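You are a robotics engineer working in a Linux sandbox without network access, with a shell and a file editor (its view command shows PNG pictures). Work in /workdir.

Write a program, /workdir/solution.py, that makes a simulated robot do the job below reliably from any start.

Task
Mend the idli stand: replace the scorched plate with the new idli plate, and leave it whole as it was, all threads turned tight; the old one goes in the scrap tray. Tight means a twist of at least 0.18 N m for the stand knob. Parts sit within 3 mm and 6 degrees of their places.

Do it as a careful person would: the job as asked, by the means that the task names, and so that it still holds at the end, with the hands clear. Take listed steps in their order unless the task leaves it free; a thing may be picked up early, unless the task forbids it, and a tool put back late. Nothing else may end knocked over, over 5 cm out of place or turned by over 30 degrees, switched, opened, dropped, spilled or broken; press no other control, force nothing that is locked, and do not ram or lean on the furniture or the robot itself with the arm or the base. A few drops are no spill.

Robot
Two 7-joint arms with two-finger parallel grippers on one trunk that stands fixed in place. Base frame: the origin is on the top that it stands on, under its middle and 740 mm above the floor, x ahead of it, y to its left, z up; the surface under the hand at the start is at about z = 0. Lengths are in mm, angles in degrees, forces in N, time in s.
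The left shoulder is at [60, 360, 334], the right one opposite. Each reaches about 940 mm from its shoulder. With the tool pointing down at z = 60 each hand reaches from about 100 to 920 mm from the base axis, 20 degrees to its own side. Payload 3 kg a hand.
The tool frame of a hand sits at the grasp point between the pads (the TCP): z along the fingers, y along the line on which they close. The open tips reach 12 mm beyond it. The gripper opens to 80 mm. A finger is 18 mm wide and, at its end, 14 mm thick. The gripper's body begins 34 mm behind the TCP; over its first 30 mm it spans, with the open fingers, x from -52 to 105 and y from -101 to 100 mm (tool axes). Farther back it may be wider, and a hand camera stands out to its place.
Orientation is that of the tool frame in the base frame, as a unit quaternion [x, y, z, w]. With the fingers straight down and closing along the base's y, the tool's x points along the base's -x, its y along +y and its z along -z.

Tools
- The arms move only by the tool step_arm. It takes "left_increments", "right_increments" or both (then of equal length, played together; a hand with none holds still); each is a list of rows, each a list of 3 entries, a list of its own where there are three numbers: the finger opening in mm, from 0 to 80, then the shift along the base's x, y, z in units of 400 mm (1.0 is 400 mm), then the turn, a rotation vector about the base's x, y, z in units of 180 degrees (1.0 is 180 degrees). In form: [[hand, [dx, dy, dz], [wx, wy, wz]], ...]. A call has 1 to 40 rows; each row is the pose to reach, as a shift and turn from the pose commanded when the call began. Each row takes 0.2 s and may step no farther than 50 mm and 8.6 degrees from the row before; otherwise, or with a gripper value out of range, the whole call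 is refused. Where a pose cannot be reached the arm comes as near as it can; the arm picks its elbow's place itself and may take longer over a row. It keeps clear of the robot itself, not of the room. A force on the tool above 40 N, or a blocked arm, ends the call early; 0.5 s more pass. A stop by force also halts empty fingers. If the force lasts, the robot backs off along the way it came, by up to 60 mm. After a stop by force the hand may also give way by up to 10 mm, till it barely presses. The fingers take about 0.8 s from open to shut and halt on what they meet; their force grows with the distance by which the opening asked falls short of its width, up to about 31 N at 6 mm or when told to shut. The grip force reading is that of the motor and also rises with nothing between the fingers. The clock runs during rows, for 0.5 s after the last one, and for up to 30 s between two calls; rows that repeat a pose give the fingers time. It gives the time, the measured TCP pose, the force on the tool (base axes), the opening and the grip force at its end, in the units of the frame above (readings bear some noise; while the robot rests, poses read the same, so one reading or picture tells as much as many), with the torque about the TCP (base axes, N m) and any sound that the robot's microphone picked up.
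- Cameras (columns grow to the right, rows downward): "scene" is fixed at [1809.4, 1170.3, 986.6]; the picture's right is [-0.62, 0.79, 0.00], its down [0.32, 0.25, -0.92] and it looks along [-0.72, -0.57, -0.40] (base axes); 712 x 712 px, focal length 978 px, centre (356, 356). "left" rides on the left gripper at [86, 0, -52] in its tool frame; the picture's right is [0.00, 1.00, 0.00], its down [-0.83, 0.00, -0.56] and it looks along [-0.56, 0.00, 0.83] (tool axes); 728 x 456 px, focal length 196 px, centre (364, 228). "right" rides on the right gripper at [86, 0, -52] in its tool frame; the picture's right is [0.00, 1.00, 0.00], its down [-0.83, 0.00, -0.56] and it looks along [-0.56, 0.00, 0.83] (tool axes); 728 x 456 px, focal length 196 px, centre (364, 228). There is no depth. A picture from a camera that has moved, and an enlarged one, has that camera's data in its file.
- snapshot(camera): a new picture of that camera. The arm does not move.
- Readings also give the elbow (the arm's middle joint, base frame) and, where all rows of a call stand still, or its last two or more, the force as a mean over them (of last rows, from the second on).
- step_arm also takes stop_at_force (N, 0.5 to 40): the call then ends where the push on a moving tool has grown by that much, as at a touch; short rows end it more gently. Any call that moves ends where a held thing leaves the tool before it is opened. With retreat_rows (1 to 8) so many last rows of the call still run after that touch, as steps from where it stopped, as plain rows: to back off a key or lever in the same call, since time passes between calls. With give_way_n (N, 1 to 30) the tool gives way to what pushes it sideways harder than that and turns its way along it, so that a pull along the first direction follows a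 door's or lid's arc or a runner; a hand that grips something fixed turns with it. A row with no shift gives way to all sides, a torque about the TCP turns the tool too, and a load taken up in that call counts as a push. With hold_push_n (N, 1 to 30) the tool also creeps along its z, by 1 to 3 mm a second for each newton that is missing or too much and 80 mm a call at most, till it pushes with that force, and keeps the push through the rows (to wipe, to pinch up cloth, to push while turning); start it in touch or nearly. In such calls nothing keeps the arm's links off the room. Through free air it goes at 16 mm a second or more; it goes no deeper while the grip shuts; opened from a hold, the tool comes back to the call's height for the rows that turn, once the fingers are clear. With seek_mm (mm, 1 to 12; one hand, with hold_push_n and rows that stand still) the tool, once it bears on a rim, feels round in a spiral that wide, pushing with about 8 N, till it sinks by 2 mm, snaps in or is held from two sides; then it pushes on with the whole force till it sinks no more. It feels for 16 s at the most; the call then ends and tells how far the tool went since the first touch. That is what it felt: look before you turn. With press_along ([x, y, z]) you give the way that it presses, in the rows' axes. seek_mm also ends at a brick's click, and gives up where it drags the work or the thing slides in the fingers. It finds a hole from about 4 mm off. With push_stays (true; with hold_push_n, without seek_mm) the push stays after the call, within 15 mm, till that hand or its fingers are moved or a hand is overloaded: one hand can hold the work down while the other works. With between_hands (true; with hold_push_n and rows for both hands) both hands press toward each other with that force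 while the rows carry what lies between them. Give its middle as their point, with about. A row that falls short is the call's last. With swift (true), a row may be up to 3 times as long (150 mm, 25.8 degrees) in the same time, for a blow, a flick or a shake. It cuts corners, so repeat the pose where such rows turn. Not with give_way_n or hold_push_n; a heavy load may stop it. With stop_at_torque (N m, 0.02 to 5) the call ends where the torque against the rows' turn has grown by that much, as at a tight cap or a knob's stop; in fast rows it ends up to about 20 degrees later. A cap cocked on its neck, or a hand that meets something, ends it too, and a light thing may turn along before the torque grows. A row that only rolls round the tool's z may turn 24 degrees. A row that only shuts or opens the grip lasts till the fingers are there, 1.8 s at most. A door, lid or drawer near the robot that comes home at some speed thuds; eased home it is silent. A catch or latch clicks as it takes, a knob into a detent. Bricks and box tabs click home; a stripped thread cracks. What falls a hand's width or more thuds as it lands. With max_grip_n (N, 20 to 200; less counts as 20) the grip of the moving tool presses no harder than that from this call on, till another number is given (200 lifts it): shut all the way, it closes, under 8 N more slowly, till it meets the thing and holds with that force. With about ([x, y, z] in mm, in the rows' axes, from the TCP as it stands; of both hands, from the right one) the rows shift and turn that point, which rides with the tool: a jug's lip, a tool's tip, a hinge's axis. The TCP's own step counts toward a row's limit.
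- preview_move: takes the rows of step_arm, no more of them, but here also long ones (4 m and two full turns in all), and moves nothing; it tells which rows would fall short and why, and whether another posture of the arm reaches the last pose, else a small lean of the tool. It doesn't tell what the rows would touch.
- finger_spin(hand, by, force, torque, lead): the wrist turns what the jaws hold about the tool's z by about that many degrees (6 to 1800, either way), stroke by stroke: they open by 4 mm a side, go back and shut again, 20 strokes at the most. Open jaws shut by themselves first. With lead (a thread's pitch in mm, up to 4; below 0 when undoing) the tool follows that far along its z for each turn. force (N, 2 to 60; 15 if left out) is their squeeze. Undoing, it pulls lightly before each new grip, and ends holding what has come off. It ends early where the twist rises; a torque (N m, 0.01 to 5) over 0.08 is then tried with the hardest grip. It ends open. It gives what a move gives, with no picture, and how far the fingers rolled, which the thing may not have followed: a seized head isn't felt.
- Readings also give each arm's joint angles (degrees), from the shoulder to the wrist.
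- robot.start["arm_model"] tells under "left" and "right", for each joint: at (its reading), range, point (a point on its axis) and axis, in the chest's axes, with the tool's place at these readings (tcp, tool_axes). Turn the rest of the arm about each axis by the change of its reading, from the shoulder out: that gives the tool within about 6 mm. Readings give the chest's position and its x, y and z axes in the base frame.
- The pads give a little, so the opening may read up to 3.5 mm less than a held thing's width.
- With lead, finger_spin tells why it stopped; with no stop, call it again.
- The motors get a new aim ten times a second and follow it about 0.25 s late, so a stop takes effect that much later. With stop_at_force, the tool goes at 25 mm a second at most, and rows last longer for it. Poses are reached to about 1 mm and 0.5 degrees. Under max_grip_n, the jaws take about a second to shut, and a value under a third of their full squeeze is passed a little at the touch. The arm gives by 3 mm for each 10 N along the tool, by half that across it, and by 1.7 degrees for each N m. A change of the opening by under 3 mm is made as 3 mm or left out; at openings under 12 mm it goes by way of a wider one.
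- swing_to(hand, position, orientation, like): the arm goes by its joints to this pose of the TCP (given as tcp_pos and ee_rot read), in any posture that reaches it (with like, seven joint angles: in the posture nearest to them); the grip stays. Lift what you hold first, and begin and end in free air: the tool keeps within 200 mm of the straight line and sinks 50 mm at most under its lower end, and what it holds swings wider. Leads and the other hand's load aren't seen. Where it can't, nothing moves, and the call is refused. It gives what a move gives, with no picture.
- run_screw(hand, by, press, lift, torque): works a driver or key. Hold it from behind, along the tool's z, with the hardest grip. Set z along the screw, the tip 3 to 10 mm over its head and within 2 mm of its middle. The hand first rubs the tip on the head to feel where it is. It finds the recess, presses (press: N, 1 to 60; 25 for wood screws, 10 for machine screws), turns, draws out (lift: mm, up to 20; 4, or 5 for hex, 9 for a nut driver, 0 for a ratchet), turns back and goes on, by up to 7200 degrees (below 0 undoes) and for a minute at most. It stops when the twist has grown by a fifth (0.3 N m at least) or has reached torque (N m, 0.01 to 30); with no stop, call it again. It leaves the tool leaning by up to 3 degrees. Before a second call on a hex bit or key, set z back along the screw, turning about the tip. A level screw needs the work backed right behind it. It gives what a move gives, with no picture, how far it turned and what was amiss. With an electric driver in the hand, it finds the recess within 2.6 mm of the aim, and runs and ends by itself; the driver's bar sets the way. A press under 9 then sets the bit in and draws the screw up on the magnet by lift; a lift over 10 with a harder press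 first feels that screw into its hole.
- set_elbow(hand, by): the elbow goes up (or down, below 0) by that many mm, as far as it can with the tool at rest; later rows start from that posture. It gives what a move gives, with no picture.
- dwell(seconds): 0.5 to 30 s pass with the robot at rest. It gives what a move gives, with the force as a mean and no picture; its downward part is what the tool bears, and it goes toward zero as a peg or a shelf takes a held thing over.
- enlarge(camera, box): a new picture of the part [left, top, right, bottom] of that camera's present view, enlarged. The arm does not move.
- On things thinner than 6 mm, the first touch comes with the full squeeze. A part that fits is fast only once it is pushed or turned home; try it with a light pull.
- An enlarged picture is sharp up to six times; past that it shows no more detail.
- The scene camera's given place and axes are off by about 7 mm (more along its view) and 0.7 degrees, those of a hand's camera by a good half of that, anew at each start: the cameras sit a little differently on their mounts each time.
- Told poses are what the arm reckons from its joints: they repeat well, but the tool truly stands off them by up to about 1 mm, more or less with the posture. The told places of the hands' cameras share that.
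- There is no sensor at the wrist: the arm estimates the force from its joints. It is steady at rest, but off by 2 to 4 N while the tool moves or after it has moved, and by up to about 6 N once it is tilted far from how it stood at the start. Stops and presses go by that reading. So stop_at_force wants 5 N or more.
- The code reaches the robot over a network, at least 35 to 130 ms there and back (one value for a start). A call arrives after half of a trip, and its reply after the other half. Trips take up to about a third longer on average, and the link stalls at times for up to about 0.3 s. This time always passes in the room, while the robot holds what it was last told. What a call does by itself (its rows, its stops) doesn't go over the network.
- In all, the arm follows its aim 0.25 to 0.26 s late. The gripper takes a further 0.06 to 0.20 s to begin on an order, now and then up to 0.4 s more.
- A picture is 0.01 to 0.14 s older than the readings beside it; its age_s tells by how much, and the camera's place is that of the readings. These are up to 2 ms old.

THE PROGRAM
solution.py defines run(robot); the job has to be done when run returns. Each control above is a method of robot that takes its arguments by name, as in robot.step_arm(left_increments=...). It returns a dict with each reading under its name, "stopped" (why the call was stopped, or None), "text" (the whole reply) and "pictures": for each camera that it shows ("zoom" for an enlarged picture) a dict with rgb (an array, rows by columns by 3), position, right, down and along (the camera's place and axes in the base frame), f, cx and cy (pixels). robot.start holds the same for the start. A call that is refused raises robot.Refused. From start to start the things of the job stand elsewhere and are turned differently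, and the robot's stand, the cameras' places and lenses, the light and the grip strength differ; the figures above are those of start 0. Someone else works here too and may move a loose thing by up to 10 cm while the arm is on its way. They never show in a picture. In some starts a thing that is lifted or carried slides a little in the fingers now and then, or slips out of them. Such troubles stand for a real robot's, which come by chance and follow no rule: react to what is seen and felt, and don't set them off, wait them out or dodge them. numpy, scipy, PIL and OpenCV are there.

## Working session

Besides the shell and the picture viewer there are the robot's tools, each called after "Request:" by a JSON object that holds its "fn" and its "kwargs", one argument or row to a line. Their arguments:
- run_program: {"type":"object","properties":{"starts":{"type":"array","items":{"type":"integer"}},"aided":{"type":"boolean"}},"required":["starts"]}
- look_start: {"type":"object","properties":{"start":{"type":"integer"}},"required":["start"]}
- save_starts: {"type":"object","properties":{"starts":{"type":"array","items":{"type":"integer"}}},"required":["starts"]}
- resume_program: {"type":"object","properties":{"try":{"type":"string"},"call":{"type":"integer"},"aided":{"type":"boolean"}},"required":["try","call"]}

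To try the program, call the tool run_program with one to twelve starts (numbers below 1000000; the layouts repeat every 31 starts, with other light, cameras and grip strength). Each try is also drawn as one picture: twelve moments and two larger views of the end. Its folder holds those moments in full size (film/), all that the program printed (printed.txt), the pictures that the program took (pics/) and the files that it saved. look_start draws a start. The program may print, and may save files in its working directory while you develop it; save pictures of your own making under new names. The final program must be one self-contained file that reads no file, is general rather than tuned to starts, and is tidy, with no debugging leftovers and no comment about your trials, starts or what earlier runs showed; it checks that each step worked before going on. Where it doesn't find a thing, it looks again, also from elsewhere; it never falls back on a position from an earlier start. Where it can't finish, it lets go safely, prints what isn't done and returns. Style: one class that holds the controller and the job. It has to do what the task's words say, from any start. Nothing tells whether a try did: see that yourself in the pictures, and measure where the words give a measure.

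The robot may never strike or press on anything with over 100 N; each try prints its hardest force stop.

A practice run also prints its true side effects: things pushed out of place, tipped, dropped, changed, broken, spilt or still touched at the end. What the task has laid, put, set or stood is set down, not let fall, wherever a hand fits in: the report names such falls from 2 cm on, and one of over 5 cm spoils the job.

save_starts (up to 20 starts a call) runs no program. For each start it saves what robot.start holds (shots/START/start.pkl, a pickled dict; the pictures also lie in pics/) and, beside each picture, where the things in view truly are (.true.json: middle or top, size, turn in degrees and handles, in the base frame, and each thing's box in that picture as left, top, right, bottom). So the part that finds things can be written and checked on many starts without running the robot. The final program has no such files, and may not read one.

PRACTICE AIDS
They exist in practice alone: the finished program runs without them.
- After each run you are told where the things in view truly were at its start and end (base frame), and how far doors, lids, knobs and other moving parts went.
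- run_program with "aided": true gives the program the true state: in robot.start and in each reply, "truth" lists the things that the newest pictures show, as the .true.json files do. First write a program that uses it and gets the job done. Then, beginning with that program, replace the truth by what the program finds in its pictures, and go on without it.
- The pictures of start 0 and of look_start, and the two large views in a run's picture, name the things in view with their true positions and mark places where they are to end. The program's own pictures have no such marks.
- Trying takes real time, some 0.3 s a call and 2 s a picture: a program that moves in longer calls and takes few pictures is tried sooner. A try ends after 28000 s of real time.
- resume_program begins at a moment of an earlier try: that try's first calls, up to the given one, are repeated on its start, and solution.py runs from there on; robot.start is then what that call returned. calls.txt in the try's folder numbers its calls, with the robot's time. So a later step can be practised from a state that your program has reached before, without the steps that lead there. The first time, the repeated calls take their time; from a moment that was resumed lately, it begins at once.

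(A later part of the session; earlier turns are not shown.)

```bash
cd /workdir; sed -n 420,800p src.py
```

```text
        way = [(T, False) for T in (rolled(grip) if roll and apart(grip, self.stand).max() < 30 else [])]
        way += [(self.between(hand, grip, over_grip, s), False) for s in (0.5, 1)]
        way += [(self.between(hand, over_grip, over_drop, s), True) for s in np.arange(1, 11) / 10]
        way += [(self.between(hand, over_drop, drop, s), False) for s in (0.5, 1)]
        way += [(T, False) for T in (rolled(drop) if roll and apart(drop, self.stand).max() < 30 else [])]
        return way + [(over_drop, False), (at_height(drop, HIGH), False)]

    def routes(self, pairs, load, roll):
        """The pairs of grip and drop that an arm has a clear way for, best first, as (hand, joints, grip, drop)."""
        found = []
        grips, index = np.unique(pairs[:, 0], axis=0, return_inverse=True)
        for hand in SIDE:
            joints, margin = self.postures(hand, grips)
            pair, posture = np.nonzero(((margin > 0) & (margin >= np.sort(margin, 1)[:, -2:-1]))[index.ravel()])
            if not len(pair):
                continue
            grip, drop = pairs[pair, 0], pairs[pair, 1]
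            joints, margin = self.track(hand, joints[index.ravel()[pair], posture], grip, 0)
            for T, carried in self.legs(hand, grip, drop, roll):
                alive = margin > 0
                if alive.any():
                    joints[alive], left = self.track(hand, joints[alive], T[alive], load=load if carried else NO_LOAD)
                    margin[alive] = np.minimum(margin[alive], left)
            effort = apart(grip, drop) + abs(wrap(yaw_of(drop) - yaw_of(grip))) + 2 * abs(joints[:, 2]) + abs(joints[:, 4])
            merit = margin - effort / 30 + 4 * (hand == self.hand)
            found += [(merit[i], hand, joints[i], grip[i], drop[i]) for i in np.nonzero(margin > 0)[0]]
        return [route[1:] for route in sorted(found, key=lambda route: -route[0])]

    def set_out(self, choices, load=NO_LOAD, roll=0, heights=(HOVER, HIGH)):
        """Choose a route that the arm confirms and hover over its far end; return (grip, drop), or None.

        The choices are stacks of such pairs; they and the heights to travel at come in order of preference.
        """
        for self.cruise, pairs in itertools.product(heights, filter(len, choices)):
            failed = []
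            for hand, joints, grip, drop in self.routes(pairs, load, roll):
                if any(sum(other == hand and alike(end, T) for other, T in failed) > 1 for end in (grip, drop)):
                    continue
                self.take_turn(hand)
                way = [T for T, _ in self.legs(hand, grip, drop, roll)][::-1] + [grip]
                if not self.swing(hand, way[0], joints):
                    failed.append((hand, drop))
                elif not self.in_reach(way):
                    failed.append((hand, grip if self.in_reach(way[:len(way) // 2]) else drop))
                else:
                    self.lift(self.cruise)
                    self.call('dwell', seconds=0.5)
                    return grip, drop
                if len(failed) > 12:
                    break
        return None

    def room(self, points, handled=None):
        """How far points of the table are from the things on it, but for the one being handled."""
        taken = [(self.stand, PLATE_RADIUS + 25), (self.tray, 0.65 * TRAY_SIZE)] + [(T, 20) for T in self.blocked]
        taken += [(T, 40 if name == KNOB else PLATE_RADIUS + self.overlap(T)) for name, T in self.lying.items() if name != handled]
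        return np.min([np.linalg.norm(points[..., :2] - T[:2, 3], axis=-1) - size for T, size in taken], 0)

    def with_room(self, pairs, handled):
        """Those pairs of grip and drop in which a hand that comes low keeps off the other things."""
        balls, radii = apply(pairs, HAND_BALLS[:, :3]), HAND_BALLS[:, 3]
        return pairs[((self.room(balls, handled) > radii) | (balls[..., 2] - radii > HUB_TOP + 4)).all((1, 2))]

    # ------------------------------------------------------------------ seeing

    def as_view(self, hand, picture):
        told = pose(picture['position'], Rotation.from_matrix(
            np.transpose([picture['right'], picture['down'], picture['along']])).as_matrix())
        return {'hand': hand, 'image': np.log(np.float32(picture['rgb']) + 20), 'f': picture['f'], 'told': told,
                'centre': np.array([picture['cx'], picture['cy']]) - 0.5, 'camera': told @ self.camera_error[hand]}

    def look(self, point=None, radius=None):
        """The working hand's view: all of it, or enlarged round a point; None if that is out of sight."""
        hand = self.hand
        if point is None:
            return self.as_view(hand, self.robot.snapshot(camera=hand)['pictures'][hand])
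        view = self.blank_view[hand]
        view = dict(view, camera=self.tcp(hand) @ view['camera'] @ self.camera_error[hand])
        size = np.array(view['image'].shape[1::-1])
        if (abs(self.project(view, point) - size / 2) > size / 2).any():
            return None
        ring = np.clip(self.project(view, outline([(*point, radius, 16)])[0]), 0, size)
        half = size / 2 * np.clip((np.ptp(ring, axis=0) / size).max(), 1 / 6, 1)
        middle = np.clip((ring.min(0) + ring.max(0)) / 2, half, size - half)
        box = np.r_[middle - half, middle + half].round().astype(int).tolist()
        return self.as_view(hand, self.robot.enlarge(camera=hand, box=box)['pictures']['zoom'])

    @staticmethod
    def project(view, points):
        local = apply(np.linalg.inv(view['camera']), points)
        return view['centre'] + view['f'] * local[..., :2] / np.maximum(local[..., 2:], 1e-3)

    @staticmethod
    def sample(image, pixels, how=cv2.INTER_LINEAR):
        return cv2.remap(image, np.float32(np.clip(pixels, -99, 9999)), None, how, borderValue=(np.nan,) * 4)

    def flatten(self, view, frame, half, step):
        """The picture as it lies on the xy plane of a frame, and the coordinates of its rows and columns."""
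        ticks = np.arange(-round(half / step), round(half / step) + 1) * step
        x, y = np.meshgrid(ticks, ticks)
        blur = 0.4 * step * view['f'] / np.linalg.norm(view['camera'][:3, 3] - frame[:3, 3])
        pixels = self.project(view, apply(frame, np.dstack([x, y, 0 * x])))
        return self.sample(cv2.GaussianBlur(view['image'], (0, 0), blur), pixels), ticks

    @staticmethod
    def edges(image):
        """Gradients with their angle doubled, so that either contrast counts alike; and their noise level."""
        gradient = cv2.Sobel(image, -1, 1, 0) + 1j * cv2.Sobel(image, -1, 0, 1)
        field = (gradient ** 2).sum(2)
        return np.nan_to_num(field), np.nanmedian(np.r_[abs(field).ravel(), 0]) + 1e-4

    def match(self, view, guess, reach, model, count=1, step=1.5):
        """The places near the guess, in its plane, where the model's outline lies best on edges."""
        points, normals = model
        frame = guess @ pose((0, 0, points[0, 2]))
        size = int(100 / step)
        flat, ticks = self.flatten(view, frame, reach + size * step, step)
        field, noise = self.edges(flat)
        field = field / (abs(field) + 6 * noise + 0.1)
        field = cv2.GaussianBlur(np.float32(np.dstack([field.real, field.imag])), (0, 0), 0.7)
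        eye = apply(np.linalg.inv(frame), view['camera'][:3, 3])
        grow = eye[2] / (eye[2] - points[:, 2:] + points[0, 2])
        yaws = np.arange(-60, 60, 5) if model is FLAT else [0]
        scores = []
        for yaw in yaws:
            spots = eye[:2] + (points @ turn('z', yaw)[:2].T - eye[:2]) * grow
            column, row = np.clip(np.round(spots / step).astype(int) + size, 0, 2 * size).T
            way = (normals @ turn('z', yaw).T @ [1, 1j, 0]) ** 2
            kernel = np.zeros((2 * size + 1, 2 * size + 1, 2), np.float32)
            np.add.at(kernel, (row, column), np.c_[way.real, way.imag] / len(way))
            scores.append(cv2.matchTemplate(field, kernel, cv2.TM_CCORR))
        scores, ticks, found = np.array(scores), ticks[size:-size], []
        for _ in range(count):
            k, row, column = np.unravel_index(scores.argmax(), scores.shape)
            found.append((scores.max(), guess @ pose((ticks[column], ticks[row], 0), turn('z', yaws[k]))))
            scores[:, np.hypot(ticks[:, None] - ticks[row], ticks - ticks[column]) < 60] = -1
        return found

    def fit(self, view, T, model, spans, freedom=6):
        """Draw the model's outline onto ever nearer edges; return its pose and the share that lies on one."""
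        points, normals = model
        scale = view['f'] / np.linalg.norm(view['camera'][:3, 3] - T[:3, 3])
        field, noise = self.edges(cv2.GaussianBlur(view['image'], (0, 0), 0.8))
        field = np.float32(np.dstack([field.real, field.imag]))
        for span in spans:
            span = max(span * scale, 1.5)
            pixels = self.project(view, apply(T, points))
            along = self.project(view, apply(T, points + 0.01 * np.cross([0, 0, 1], normals))) - pixels
            across = along[:, ::-1] * [1, -1] / (np.linalg.norm(along, axis=1, keepdims=True) + 1e-12)
            offsets = np.arange(-span, span + 0.01, 0.2)
            values = np.nan_to_num(self.sample(field, pixels[:, None] + offsets[:, None] * across[:, None], cv2.INTER_CUBIC))
            values = (values @ [1, 1j]) * np.conj(across @ [1, 1j])[:, None] ** 2
            inner = values.real[:, 1:-1]
            peaks = ((inner >= values.real[:, 2:]) & (inner > values.real[:, :-2]) & (inner > 3 * noise)
                     & (inner > abs(values.imag[:, 1:-1])))
            seen = peaks.any(1)
            if seen.sum() < 12:
                return T, 0
            best = (peaks * abs(inner) ** 0.25 * np.exp(-(offsets[1:-1] / span) ** 2)).argmax(1)
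            targets = pixels + offsets[1:-1][best, None] * across

            def miss(v):
                moved = T @ nudge(np.pad(v, (0, 6 - freedom)))
                return np.sum((self.project(view, apply(moved, points[seen])) - targets[seen]) * across[seen], 1)

            result = least_squares(miss, np.zeros(freedom), loss='cauchy', f_scale=span / 4, max_nfev=12)
            T = T @ nudge(np.pad(result.x, (0, 6 - freedom)))
        return T, np.sum(abs(result.fun) < span / 2) / len(points)

    def find_plate(self, view, guess, reach, shifts=((0, 0), (8, 0), (-8, 0), (16, 0), (-16, 0))):
        """The pose of a plate near the guess, or None; `shifts` are changes of height and pitch to try."""
        best, best_share = None, 0.33
        for rise, pitch in shifts if view else ():
            start = guess @ pose((0, 0, rise + HUB_TOP), turn('y', pitch)) @ pose((0, 0, -HUB_TOP))
            T = self.match(view, start, reach, FLAT)[0][1]
            T = self.fit(view, T, FACE, (5, 4, 3, 2, 1.5, 1))[0]
            T, share = self.fit(view, T, PLATE, (1, 0.7, 0.5))
            if share > best_share:
                best, best_share = T, share
            if share > 0.5:
                break
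        return best

    def find_loose_plate(self, view, guess, reach):
        """As find_plate, for a plate on the table, which may lie upside down."""
        T = self.find_plate(view, guess @ OVERTURN if tilt_of(guess) > 90 else guess, reach)
        if T is not None and T[2, 3] > 10:
            face = self.fit(view, T, FACE, (3, 2, 1.5, 1, 0.7))[0]
            (_, upright), (underside, overturned) = (self.fit(view, face, model, (1, 0.7, 0.5)) for model in (PLATE, UNDERSIDE))
            if overturned > upright:
                return underside @ OVERTURN
        return T

    def find_foot(self, view, guess, reach):
        if view is None:
            return None
        T, share = self.fit(view, self.match(view, guess, reach, FOOT)[0][1], FOOT, (3, 2, 1.2, 0.8), 2)
        return T if share > 0.45 else None

    def grey_spots(self, view):
        """Grey patches on the table that are round, dark and of the knob's size, as (likeness, pose)."""
        flat, ticks = self.flatten(view, at_height(MIDDLE, KNOB_RADIUS), SURVEYED + 50, 2.5)
        off = self.chroma(flat) - self.table_colour[view['hand']]
        grey, found = np.uint8((off[..., 1] > 0.3) & (off[..., 0] < 0.13)), []
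        for contour in cv2.findContours(grey, cv2.RETR_EXTERNAL, cv2.CHAIN_APPROX_NONE)[0]:
            patch = cv2.drawContours(np.zeros_like(grey), [contour], 0, 1, -1)
            spots = ticks[np.argwhere(patch)[:, ::-1]]
            if len(spots) > 20 and np.median(flat[patch > 0, 1]) < np.nanmedian(flat[..., 1]) - 0.3:
                radii = 2 * np.sqrt(np.linalg.eigvalsh(np.cov(spots.T)))
                found.append((1 - abs(radii / KNOB_RADIUS - 1).max(), pose((*MIDDLE[:2, 3] + spots.mean(0), 0))))
        return [spot for spot in found if spot[0] > 0.5]

    @staticmethod
    def slopes(image, blur):
        image = cv2.GaussianBlur(np.float32(image), (0, 0), blur)
        return np.nan_to_num(np.dstack([cv2.Sobel(image, -1, 1, 0), cv2.Sobel(image, -1, 0, 1)]))

    def find_knob(self, view, guess, reach):
        """The knob near the guess, by its dark silhouette: the spot under its head, with z along its axis; or None."""
        if view is None:
            return None
        for reach, step in ((reach, 1), (6, 0.4)):
            frame, size = pose(guess[:3, 3] + (0, 0, KNOB_RADIUS)), int(32 / step)
            flat, ticks = self.flatten(view, frame, reach + size * step, step)
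            field = self.slopes(flat[..., :2].mean(2), 0.8) / step
            field /= np.linalg.norm(field, axis=2, keepdims=True) + 0.6
            eye, scores = (view['camera'] - frame)[:3, 3], []
            for rest in KNOB_RESTS:
                silhouette = np.full((2 * size + 1, 2 * size + 1), 255, np.uint8)
                for part in KNOB_PARTS:
                    rays = apply(rest, part) - (0, 0, KNOB_RADIUS) - eye
                    spots = (eye - rays * eye[2] / rays[:, 2:])[:, :2] / step + size
                    cv2.fillConvexPoly(silhouette, cv2.convexHull(np.int32(16 * spots)), 0, shift=4)
                kernel = self.slopes(silhouette, 0.7)
                scores.append(cv2.matchTemplate(field, kernel / np.linalg.norm(kernel, axis=2).sum(), cv2.TM_CCORR))
            k, row, column = np.unravel_index(np.argmax(scores), np.shape(scores))
            guess = pose(guess[:3, 3] + (ticks[size + column], ticks[size + row], 0), KNOB_RESTS[k][:3, :3])
        self.knob_score = np.max(scores)
        if np.max(scores) < 0.5:
            return None
        return guess if k > 1 else pose(guess[:3, 3], turn('x', 180 * self.shows_bore(view, guess)))

    def shows_bore(self, view, knob):
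        """Whether the end of the knob that is up has a hole in it: a dark spot, with brighter ground all round."""
        flat = self.flatten(view, pose(knob[:3, 3] + (0, 0, KNOB_HEIGHT)), 10, 1)[0].mean(2)
        ground = np.min([np.roll(flat, shift, (0, 1)) for shift in polar(5, np.arange(0, 360, 45)).round().astype(int)], 0)
        self.bore_score = (ground - flat)[5:-5, 5:-5].max()
        return self.bore_score > 0.25

    @staticmethod
    def chroma(image):
        return image[..., [0, 2]] - image[..., 1:2]

    def is_table(self, view, flat):
        off = self.chroma(flat) - self.table_colour[view['hand']]
        return (abs(off[..., 0]) < 0.13) & (abs(off[..., 1]) < 0.28)

    def find_tray(self, view, guess, reach):
        """The pose of the tray as a red square of its size, or None."""
        if view is None:
            return None
        flat, ticks = self.flatten(view, at_height(guess, TRAY_TOP - 4), reach + TRAY_SIZE, 3)
        red = np.uint8(self.chroma(flat)[..., 0] - self.table_colour[view['hand']][0] > 0.35)
        for contour in cv2.findContours(red, cv2.RETR_EXTERNAL, cv2.CHAIN_APPROX_SIMPLE)[0]:
            middle, sides, _ = cv2.minAreaRect(contour)
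            if np.all(abs(3 * np.array(sides) - TRAY_SIZE) < 20) and 9 * cv2.contourArea(contour) > 0.5 * TRAY_SIZE ** 2:
                return pose((*apply(guess, (*(ticks[0] + 3 * np.array(middle)), 0))[:2], TRAY_FLOOR))
        return None

    def is_scorched(self, view, plate):
        """Steel is greyer than the table; a scorched plate is redder than it."""
        flat = self.flatten(view, plate @ pose((0, 0, FACE_TOP)), 50, 2)[0]
        return np.nanmedian(self.chroma(flat)[..., 0]) > self.table_colour[view['hand']][0] + 0.1

    # ------------------------------------------------------------------ getting to know the table

    @staticmethod
    def seat(level):
        return FIRST_SEAT + SPACING * level

    def overviews(self):
        """Wide views of the table from one place after another; the first two cover all of it."""
        for x, y, yaw in ((400, 125, 0), (330, 480, 45), (500, 0, 0), (300, 60, -30)):
            for hand, side in SIDE.items():
                self.take_turn(hand)
                if self.swing(hand, tool_pose((x, side * y, HIGH), side * yaw, UPRIGHT_CAMERA)):
                    view = self.look()
                    if hand not in self.table_colour:
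                        self.learn_table_colour(view)
                    yield view

    def learn_table_colour(self, view):
        colours = self.chroma(self.flatten(view, MIDDLE, 400, 5)[0][:, 45:115]).reshape(-1, 2)
        colours = colours[np.isfinite(colours).all(1)]
        counts, red, blue = np.histogram2d(*colours.T, bins=(np.arange(-1, 1.5, 0.05), np.arange(-2, 1, 0.1)))
        i, j = np.unravel_index(cv2.blur(counts, (3, 3)).argmax(), counts.shape)
        self.table_colour[view['hand']] = np.median(colours[(abs(colours - (red[i], blue[j])) < (0.15, 0.3)).all(1)], 0)

    def go_over(self, point, hands=SIDE, yaw=None, z=HIGH):
        """Bring a camera as nearly over a point as an arm comfortably can, if asked at about that yaw."""
        ticks = np.arange(-240, 241, 60)
        dx, dy, yaws = (a.ravel() for a in np.meshgrid(ticks, ticks, np.arange(-180, 180, 30)))
        goals = tool_pose(np.c_[point[0] + dx, point[1] + dy, np.full(len(dx), z)], yaws, UPRIGHT_CAMERA)
        goals[:, :2, 3] += polar(42, yaws)
        options = []
        for hand in hands:
            joints, margin = self.postures(hand, goals, [0])
            cost = np.hypot(dx, dy) + 10 * (45 - margin[:, 0]) + abs(joints[:, 0, 4]) - 30 * (hand == self.hand)
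            cost += 0 if yaw is None else 3 * abs(wrap(yaws - yaw))
            options += [(cost[i], hand, goals[i], joints[i, 0]) for i in np.argsort(cost)[:4]]
        for _, hand, goal, joints in sorted(options, key=lambda option: option[0]):
            self.take_turn(hand)
            if self.swing(hand, at_height(goal, HIGH), joints):
                if z < HIGH:
                    self.lift(z)
                return self.call('dwell', seconds=0.5)
        raise RuntimeError('no arm gets a view of %s' % np.round(point[:2]))

    def search(self, what, suspects, confirm, views=()):
        """Go over each place that a wide view suggests till `confirm` finds the thing there."""
        seen = []
        for batch in itertools.chain([views], ([view] for view in self.overviews())):
            hints = sorted((hint for view in batch for hint in suspects(view)), key=lambda hint: -hint[0])
            for guess in [guess for _, guess in hints][:4]:
                if sum(apart(guess, other) < 30 for other in seen) < 2:
                    seen.append(guess)
                    found = confirm(guess)
                    if found is not None:
                        return found
        raise RuntimeError('the %s is nowhere to be seen' % what)

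    def search_stand(self, views=()):
        def suspects(view):
            if not self.stack:
                return self.match(view, MIDDLE, SURVEYED, FOOT, 3, 2.5)
            return self.match(view, at_height(MIDDLE, self.seat(len(self.stack) - 1)), SURVEYED, FLAT, 2, 2.5)

        def confirm(guess):
            self.go_over(guess[:2, 3])
            return self.see_stand(guess, 40)

        return self.search('stand', suspects, confirm, views)

    def search_plate(self, views=()):
        """The pose of a plate on the table that is none of those already known."""
        def unknown(T):
            known = [other for name, other in self.lying.items() if name != KNOB]
            return all(apart(T, other) > 70 for other in known + [self.stand])

        def suspects(view):
            return [hint for hint in self.match(view, at_height(MIDDLE, 3), SURVEYED + 50, FLAT, 6, 2.5) if unknown(hint[1])]

        def confirm(guess):
            outward = (guess - self.stand)[:2, 3] / apart(guess, self.stand)
            self.go_over(guess[:2, 3] + outward * max(0, 190 - apart(guess, self.stand)))
            plate = self.find_loose_plate(self.look(apply(guess, (0, 0, FACE_TOP)), 125), guess, 30)
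            return plate if plate is not None and unknown(plate) and plate[2, 3] < 60 else None

        return self.search('plate', suspects, confirm, views)

    def search_knob(self):
        """Note where the knob is: on the rod, on the top plate, or on the table; begin over the stand."""
        def confirm(guess):
            self.go_over(guess[:2, 3])
            return self.find_knob(self.look(guess[:3, 3], 70), guess, 30)

        view = self.look((*self.stand[:2, 3], ROD_TOP), 110)
        if self.find_knob(view, at_height(self.stand, KNOB_SEAT + THREAD_LENGTH), 3) is not None:
            self.screwed = self.screwed or 0
        else:
            knob = self.find_knob(view, at_height(self.stand, self.top[2, 3] + 6), 65)
            self.screwed = None
            self.lying[KNOB] = self.search(KNOB, self.grey_spots, confirm) if knob is None else knob

    def search_tray(self, views=()):
        def suspects(view):
            tray = self.find_tray(view, MIDDLE, 500)
            return [] if tray is None else [(1, tray)]

        return self.search('scrap tray', suspects, lambda tray: tray, views)
```

```bash
cd /workdir; sed -n 800,1180p src.py
```

```text
    def see_tray(self):
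        """Note where the tray is; return whether it showed from where the hand is."""
        tray = self.find_tray(self.look(), self.tray, 120)
        self.tray = self.search_tray() if tray is None else tray
        return tray is not None

    def see_stand(self, guess, reach):
        """Look at the stand from where the hand is and note its place; return how many plates are on it, or None."""
        expected = len(self.stack)
        view = self.look((*guess[:2, 3], self.seat(expected - 1) + FACE_TOP), PLATE_RADIUS + 15 + reach)
        for count in sorted(range(LEVELS + 1), key=lambda count: abs(count - expected)):
            if count == 0:
                top = self.find_foot(view, pose((*guess[:2, 3], 0)), reach)
            else:
                top = self.find_plate(view, pose((*guess[:2, 3], self.seat(count - 1))), reach)
                if top is None or tilt_of(top) > 5 or top[2, 3] < FIRST_SEAT - 8:
                    continue
                count = int(round((top[2, 3] - FIRST_SEAT) / SPACING)) + 1
                if self.hand not in self.calibrated and abs(count - expected) < 2:
                    count = expected
            if top is not None:
                if count and count == self.count:
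                    self.yaws = [yaw + wrap(yaw_of(top) - yaw_of(self.top), 120) for yaw in self.yaws]
                elif 0 < count < (self.count or 0) and apart(top, self.stand) > 8:
                    self.yaws = []
                self.count, self.top, self.stand = count, top, pose((*apply(top, (0, 0, FACE_TOP))[:2], 0))
                self.top_scorched = count > 0 and self.is_scorched(view, top)
                return count
        return None

    def calibrate(self, hand):
        """Find how the camera truly sits on its hand, from views of the top plate from several sides."""
        bearing = heading_of(self.stand[:2, 3] - self.shoulder(hand))
        told, seen = [], []
        for yaw, aside, z in ((0, 0, HIGH), (-75, 70, 300), (75, -70, 300), (-150, 0, 300), (40, 90, HIGH), (-40, -90, 300)):
            yaw = bearing + SIDE[hand] * yaw
            self.go_over(self.stand[:2, 3] + polar(aside, yaw + 90), [hand], yaw, z)
            view = self.look(apply(self.top, (0, 0, FACE_TOP)), PLATE_RADIUS + 25)
            plate = self.find_plate(view, pose((*self.top[:2, 3], self.seat(LEVELS - 1))), 20)
            if plate is not None:
                told.append(view['told'])
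                seen.append(np.linalg.inv(view['camera']) @ plate @ pose((0, 0, FACE_TOP)))
            if len(told) == 4:
                break
        if len(told) < 3:
            raise RuntimeError('the %s camera does not see the stand well' % hand)

        def miss(v):
            plates = np.array(told) @ nudge(v) @ np.array(seen)
            places, tilts = plates[:, :3, 3], np.degrees(plates[:, :2, 2])
            return np.r_[(places - places.mean(0)).ravel() / 0.2, (tilts - tilts.mean(0)).ravel() / 0.25, tilts.mean(0) / 0.3,
                         (places[:, 2].mean() - self.seat(LEVELS - 1) - FACE_TOP) / 0.3, v / (4, 4, 8, 0.4, 0.4, 0.4)]

        self.camera_error[hand] = nudge(least_squares(miss, np.zeros(6), loss='soft_l1').x)
        self.calibrated.add(hand)
        self.top = told[-1] @ self.camera_error[hand] @ seen[-1] @ pose((0, 0, -FACE_TOP))
        self.stand = pose((*self.top[:2, 3], 0))

    @staticmethod
    def without_hand(view):
        """A wide view with the open fingers and the gripper's body blanked out."""
        rows, columns = np.indices(view['image'].shape[:2])
        aside, below = abs(columns - view['centre'][0]) / view['f'], (rows - view['centre'][1]) / view['f']
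        hidden = (below > 0.8) | ((below > 0.24) & (aside > 0.31) & (aside < 0.45 + below))
        return dict(view, image=np.where(hidden[..., None], np.float32('nan'), view['image']))

    def draw_map(self, views):
        """Mark the bare table; whatever is bright and neither a part of the job nor the robot counts as tall."""
        free = bright = False
        columns = [(self.stand[:2, 3], PLATE_RADIUS + 15, ROD_TOP), (self.tray[:2, 3], 0.75 * TRAY_SIZE, TRAY_TOP), ((0, 0), 110, 330)]
        columns += [(T[:2, 3], PLATE_RADIUS + 15, HUB_TOP + 20) for T in self.lying.values()]
        columns += [(self.shoulder(hand), 150, 330) for hand in SIDE]
        for view in views:
            flat, ticks = self.flatten(self.without_hand(view), pose(), MAP_HALF, CELL)
            cells, eye = np.dstack(np.meshgrid(ticks, ticks)), view['camera'][:3, 3]
            table = self.is_table(view, flat)
            known = np.zeros_like(table)
            for middle, radius, top in columns:
                for z in np.linspace(0, top, 8):
                    known |= np.linalg.norm(cells + (eye[:2] - cells) * z / eye[2] - middle, axis=2) < radius
            free |= table
            bright |= ~table & ~known & (flat[..., 1] > np.median(flat[table][:, 1]) - 0.35)
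        self.free = cv2.morphologyEx(np.uint8(free), cv2.MORPH_CLOSE, np.ones((3, 3)))
        tall = cv2.morphologyEx(np.uint8(bright) & ~self.free, cv2.MORPH_OPEN, np.ones((3, 3)))
        self.tall_distance = CELL * cv2.distanceTransform(1 - tall, cv2.DIST_L2, 5)

    def survey(self):
        views = list(itertools.islice(self.overviews(), 4))
        self.search_stand(views)
        for hand in sorted(SIDE, key=lambda hand: hand != self.hand):
            self.calibrate(hand)
        self.lying[NEW] = self.search_plate(views)
        self.tray = self.search_tray(views)
        self.draw_map(views)

    def free_spots(self, radius, near, z):
        """Points at a height over bare places for a thing of that radius: the handiest ones, and a spread of the rest.

        Those come first that leave room for the plates that are still on the stand.
        """
        def plates_beside(spot):
            return len(spread(wide[np.linalg.norm(wide - spot, axis=1) > radius + PLATE_RADIUS + 10], 2 * PLATE_RADIUS + 10))

        ticks = np.arange(-MAP_HALF, MAP_HALF + 1, CELL)
        cells = np.dstack(np.meshgrid(ticks, ticks))[::2, ::2].reshape(-1, 2)
        room = np.minimum(CELL * cv2.distanceTransform(self.free, cv2.DIST_L2, 5)[::2, ::2].ravel(), self.room(cells))
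        room[(cells[:, 0] < 120) | (abs(cells - MIDDLE[:2, 3]).max(1) > SURVEYED)] = 0
        from_robot = np.linalg.norm(cells[:, None] - [(0, 0), *map(self.shoulder, SIDE)], axis=2).min(1)
        cost = np.linalg.norm(cells - near[:2, 3], axis=1) + 3 * np.maximum(280 - from_robot, 0)
        cost += 60 * np.maximum(radius + 20 - room, 0)
        fits, wide = room > radius + 5, cells[room > PLATE_RADIUS + 10]
        spots = spread(cells[fits][np.argsort(cost[fits])], 34)
        if not spots:
            raise RuntimeError('the table has no room left')
        spots.sort(key=lambda spot: -min(plates_beside(spot), len(self.stack) - 1))
        spots = np.c_[spots, np.full(len(spots), z)]
        return spots[:12], spots[12::len(spots) // 30 + 1]

    def overlap(self, plate):
        """How far a plate on the table has to come out to be clear of the stand."""
        return max(0, 2 * PLATE_RADIUS + 8 - apart(plate, self.stand))

    def check_spot(self, spot, radius):
        view = self.look((*spot[:2, 3], 0), radius + 25)
        flat, ticks = self.flatten(view, at_height(pose(spot[:3, 3]), 0), radius + 8, 3)
        other = ~self.is_table(view, flat) & np.isfinite(flat[..., 0]) & (np.hypot(ticks, ticks[:, None]) < radius + 8)
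        if cv2.erode(np.uint8(other), np.ones((5, 5))).any():
            self.blocked.append(spot)
            raise RuntimeError('something lies where it meant to set down')

    def check_stand(self):
        before = self.stand
        count = self.see_stand(self.stand, 12)
        if count is None:
            count = self.see_stand(self.stand, 120)
        if count != len(self.stack) or apart(self.stand, before) > 25:
            raise RuntimeError('the stand is not as it was left')

    def see_knob_height(self, highest=ROD_TOP + 5):
        """The height of the knob's underside on or over the rod: where its dark neck ends against the steel."""
        view = self.look((*self.stand[:2, 3], ROD_TOP), 32)
        bearing = heading_of((view['camera'] - self.stand)[:2, 3])
        ring = self.stand[:2, 3] + polar(NECK_RADIUS, bearing + np.arange(-60, 61, 10))
        heights = np.arange(highest, KNOB_SEAT - 8, -0.25)
        points = np.array([[(*spot, z) for spot in ring] for z in heights])
        bright = np.nan_to_num(np.median(self.sample(view['image'], self.project(view, points)).mean(2), 1), nan=9)
        return heights[6 + (bright[6:] - bright[:-6] > 0.45).argmax()]

    # ------------------------------------------------------------------ handling plates

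    def hub_grip(self, plate, like, depth):
        """The tool pose, turned like another, with the pads' middle that deep under the top of the hub."""
        lean = np.cross((0, 0, 1), plate[:3, 2]) * (tilt_of(plate) > 1.5)
        rotation = Rotation.from_rotvec(lean).as_matrix() @ like[:3, :3]
        return pose(apply(plate, (0, 0, HUB_TOP - depth)) - rotation @ (0, 0, PAD_MIDDLE), rotation)

    def see_lying(self, name, reach):
        """Look for a thing on the table where it was last seen, and note its pose."""
        guess = self.lying.pop(name)
        self.missing = name
        if name == KNOB:
            found = self.find_knob(self.look(guess[:3, 3], reach + 40), guess, reach)
        else:
            found = self.find_loose_plate(self.look(apply(guess, (0, 0, FACE_TOP)), reach + 90), guess, reach)
        if found is None or apart(found, guess) > reach + 10:
            raise RuntimeError('the %s is not where it was' % name)
        self.lying[name], self.missing = found, None
        return found

    def check_lying(self, name, reach):
        """As see_lying, for a thing that should still lie as it did."""
        before, found = self.lying[name], self.see_lying(name, reach)
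        if apart(found, before) > 25 or found[:3, 2] @ before[:3, 2] < 0.8:
            raise RuntimeError('the %s has been moved' % name)
        return found

    def close_on(self, name, width):
        self.lying.pop(name, None)
        self.missing = name
        self.set_fingers(0)
        if not self.holds(width):
            raise RuntimeError('the fingers missed the %s' % name)

    def push(self, goal, step, touch, slack=4):
        """Go to a pose against light drag, as on the rod; fail where something bars the way."""
        for _ in range(4):
            before = self.tcp(self.hand)
            if not self.move(goal, step, touch=touch):
                return
            if np.linalg.norm(self.tcp(self.hand)[:3, 3] - goal[:3, 3]) < slack:
                return
            if np.linalg.norm(self.tcp(self.hand)[:3, 3] - before[:3, 3]) < 3:
                break
        raise RuntimeError('something is in the way of the %s hand' % self.hand)

    def see_held(self, held):
        """The pose in the tool frame of the plate in the hand, given where it should be."""
        if not self.holds(HUB_WIDTH):
            raise RuntimeError('the plate has slipped out')
        tcp = self.tcp(self.hand)
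        plate = self.find_plate(self.look(apply(tcp @ held, (0, 0, FACE_TOP)), PLATE_RADIUS + 15), tcp @ held, 10,
                                ((0, 0), (-4, 0), (0, 8), (0, -8), (-8, 0), (0, 16), (0, -16)))
        return held if plate is None else np.linalg.inv(tcp) @ plate

    def grip_top(self, like):
        """Grip the hub of the top plate, as deep as the rod allows."""
        grip = self.hub_grip(self.top, like, GRIP_DEPTH)
        grip[2, 3] = max(grip[2, 3], LOWEST_ON_ROD)
        self.move(at_height(grip, HOVER))
        self.move(at_height(grip, grip[2, 3] + 22), 20)
        self.settle(at_height(grip, grip[2, 3] + 22))
        self.push(grip, 5, 6, 2)
        self.set_fingers(0)
        if not self.holds(HUB_WIDTH):
            raise RuntimeError('the fingers missed the hub')
        self.refuge = self.tcp(self.hand)

    def fetch_from_stand(self, grip):
        """Draw the top plate off the rod; return its pose in the tool frame."""
        self.grip_top(grip)
        self.missing = self.stack.pop()
        self.push(at_height(self.refuge, HOVER), 8, 12)
        self.call('dwell', seconds=0.5)
        return np.linalg.inv(self.refuge) @ self.top

    def fetch_from_table(self, name, grip, depth):
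        """Take up a plate that lies on the table; return its pose in the tool frame."""
        self.cross(grip, 45)
        self.check_lying(name, 110)
        near = self.hub_grip(self.lying[name], grip, depth)
        self.move(at_height(near, near[2, 3] + 60))
        self.call('dwell', seconds=0.5)
        plate = self.check_lying(name, 20)
        grip = self.hub_grip(plate, grip, depth)
        self.settle(at_height(grip, grip[2, 3] + 25))
        self.push(grip, 8, 6, 2)
        self.close_on(name, HUB_WIDTH)
        self.refuge = self.tcp(self.hand)
        held = np.linalg.inv(self.refuge) @ plate
        outward = (plate - self.stand)[:3, 3] * (1, 1, 0) / apart(plate, self.stand)
        if self.overlap(plate) and self.stack:
            self.refuge = pose(outward * self.overlap(plate) + (0, 0, 1)) @ self.refuge
            self.push(self.refuge, 8, 10)
        self.push(at_height(self.refuge, self.refuge[2, 3] + 15), 5, 12)
        self.refuge = self.level_pose(self.refuge @ held, 0) @ np.linalg.inv(held)
        self.move(at_height(self.refuge, HOVER), 30)
        self.call('dwell', seconds=0.5)
        return held

    @staticmethod
    def level_pose(T, z):
        return pose((*T[:2, 3], z), turn('z', yaw_of(T)))

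    def lower(self, goal):
        """Go straight down till the hand or its load bears on something; return whether that is at the goal."""
        height = self.tcp(self.hand)[2, 3]
        for z, step, touch in ((min(goal[2, 3] + 15, height), 10, 10), (goal[2, 3] - 4, 5, 5)):
            for _ in range(8):
                touched = self.move(at_height(goal, z), step, touch=touch)
                before, height = height, self.tcp(self.hand)[2, 3]
                if not touched or height < goal[2, 3] + 2 or before - height < 1.2:
                    break
        return height < goal[2, 3] + 15

    def set_down(self, goal):
        if not self.lower(goal):
            raise RuntimeError('something is under what the %s hand is setting down' % self.hand)
        self.release()

    def release(self):
        self.set_fingers(80)
        self.refuge = None
        self.rise(max(HOVER, self.tcp(self.hand)[2, 3]))
        self.call('dwell', seconds=0.5)

    def lay_plate(self, name, held, drop, floor):
        """Carry the held plate to the drop pose, and lay it on the table or in the tray."""
        def laid(held):
            return pose((*drop[:2, 3], floor), turn('z', yaw_of(drop @ held))) @ np.linalg.inv(held)

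        self.refuge = drop
        held = self.see_held(held)
        self.cross(laid(held))
        held = self.see_held(held)
        self.set_down(laid(held))
        self.lying[name] = laid(held) @ held
        self.see_lying(name, 25)

    def choose_place(self, source, scrap, leans):
        """Plan the way from a point to the scrap tray or a bare spot; return grip, drop and the floor's height."""
        def set_out(*places):
            turns = np.arange(-120, 121, 30)
            return self.set_out([transfers(source, goals, turns, [lean]) for lean in leans for goals in places], PLATE_LOAD)

        height = HUB_TOP - GRIP_DEPTH + PAD_MIDDLE
        route = scrap and set_out([(*self.tray[:2, 3], TRAY_FLOOR + height)])
        if route:
            grip, drop = route
            if not self.see_tray() or apart(self.tray, drop) > 30:
                raise RuntimeError('the scrap tray has been moved')
            drop[:2, 3] = self.tray[:2, 3]
            return grip, drop, TRAY_FLOOR
        route = set_out(*self.free_spots(PLATE_RADIUS, self.tray if scrap else self.stand, height))
        if route is None:
            raise RuntimeError('no arm has a clear way to a bare spot')
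        self.check_spot(route[1], PLATE_RADIUS)
        return *route, 0

    def unstack(self):
        """Move the top plate to a bare spot or, if it is the scorched one, to the scrap tray."""
        level = len(self.stack) - 1
        scrap = level == 0 or self.stack[-1] == SCORCHED
        grip, drop, floor = self.choose_place((*self.stand[:2, 3], self.seat(level) + HUB_TOP), scrap, [LEAN])
        self.cross(grip, 45)
        self.check_stand()
        if self.top_scorched:
            self.stack[-1], self.wanted[level] = SCORCHED, NEW
        if self.top_scorched == scrap:
            self.yaws.append(yaw_of(self.top) - STAGGER * level)
            self.lay_plate(self.stack[-1], self.fetch_from_stand(grip), drop, floor)
        elif scrap:
            raise RuntimeError('no plate looks scorched')

    def shift(self, name):
        """Move a plate on the table to a bare spot or, if it is the scorched one, to the scrap tray."""
        if tilt_of(self.lying[name]) > 90:
            return self.flip(name)
        grip, drop, floor = self.choose_place(apply(self.lying[name], (0, 0, HUB_TOP)), name == SCORCHED, [LEAN, 25, 5])
        self.lay_plate(name, self.fetch_from_table(name, grip, GRIP_DEPTH), drop, floor)

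    def flip(self, name):
        """Turn an overturned plate: raise its edge on one finger, pinch it, and let it down on the other finger."""
        def frames(spots, headings):
            return pose(np.reshape(spots, (-1, 1, 3)) * (1, 1, 0), turn('z', np.ravel(headings))).reshape(-1, 4, 4)

        plate = self.lying[name]
        gaps = frames(plate[:3, 3], yaw_of(plate) + np.add.outer((0, 120, 240), (-10, 0, 10)))
        spots = frames(np.vstack(self.free_spots(PLATE_RADIUS + 15, plate, 0))[::2], np.arange(0, 360, 30))
        pairs = np.array([(gap @ scoop_pose(side), spot @ scoop_pose(-side)) for side in (1, -1) for gap in gaps for spot in spots
                          if abs(wrap(yaw_of(spot) - yaw_of(gap))) > 30])
        route = self.set_out([self.with_room(pairs, name)], HANGING_LOAD, heights=[HIGH])
        if route is None:
            raise RuntimeError('no arm has room to turn the %s over' % name)
        side = np.sign(route[0][2, 1])
        gap, spot = route[0] @ np.linalg.inv(scoop_pose(side)), route[1] @ np.linalg.inv(scoop_pose(-side))
        self.check_spot(spot, PLATE_RADIUS)
        self.move(at_height(route[0], HIGH), arc=True)
        for z, reach in ((HIGH, 110), (HOVER, 20)):
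            self.move(gap @ scoop_pose(side, z=z))
            self.call('dwell', seconds=0.5)
            gap[:2, 3] = self.check_lying(name, reach)[:2, 3]
        self.settle(gap @ scoop_pose(side, z=70))
        self.push(gap @ scoop_pose(side), 5, 6, 2)
        self.missing = name
        del self.lying[name]
        self.move(gap @ scoop_pose(side, 53), 5)
        for tilt, bank, deeper in ((16, 59, 2), (28, 68, 6), (42, 60, 9), (55, 40, 12), (57, 22, 12)):
            edge = polar(2 * PLATE_RADIUS, tilt) - (PLATE_RADIUS + 3, 0)
            self.move(gap @ scoop_pose(side, *edge - polar(40, -bank), bank) @ pose((0, 0, deeper)), 8)
        self.set_fingers(24)
        self.move(self.tcp(self.hand) @ pose((0, 0, 6)), 4)
        self.close_on(name, EDGE_WIDTH)
        self.refuge = spot @ scoop_pose(-side, 41, 79)
        self.move(pose(gap[:3, :3] @ (45, 0, 10)) @ self.tcp(self.hand), 12)
        self.lift(HIGH, step=20)
        self.move(at_height(self.refuge, HIGH), 25, arc=True)
        self.lift(125, step=25)
        self.move(self.refuge, 5, touch=5)
        self.set_fingers(80)
        self.move(spot @ scoop_pose(-side, 51), 5)
        self.move(spot @ scoop_pose(-side, 85), 4)
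        self.release()
        self.lying[name] = spot
        self.see_lying(name, 50)

    def wanted_yaw(self, level):
        """The yaw that keeps the stack's stagger, by the median of what the plates had."""
        return self.yaws[-1] + np.median(wrap(np.array(self.yaws) - self.yaws[-1], 120)) + STAGGER * level

    def restack(self):
```

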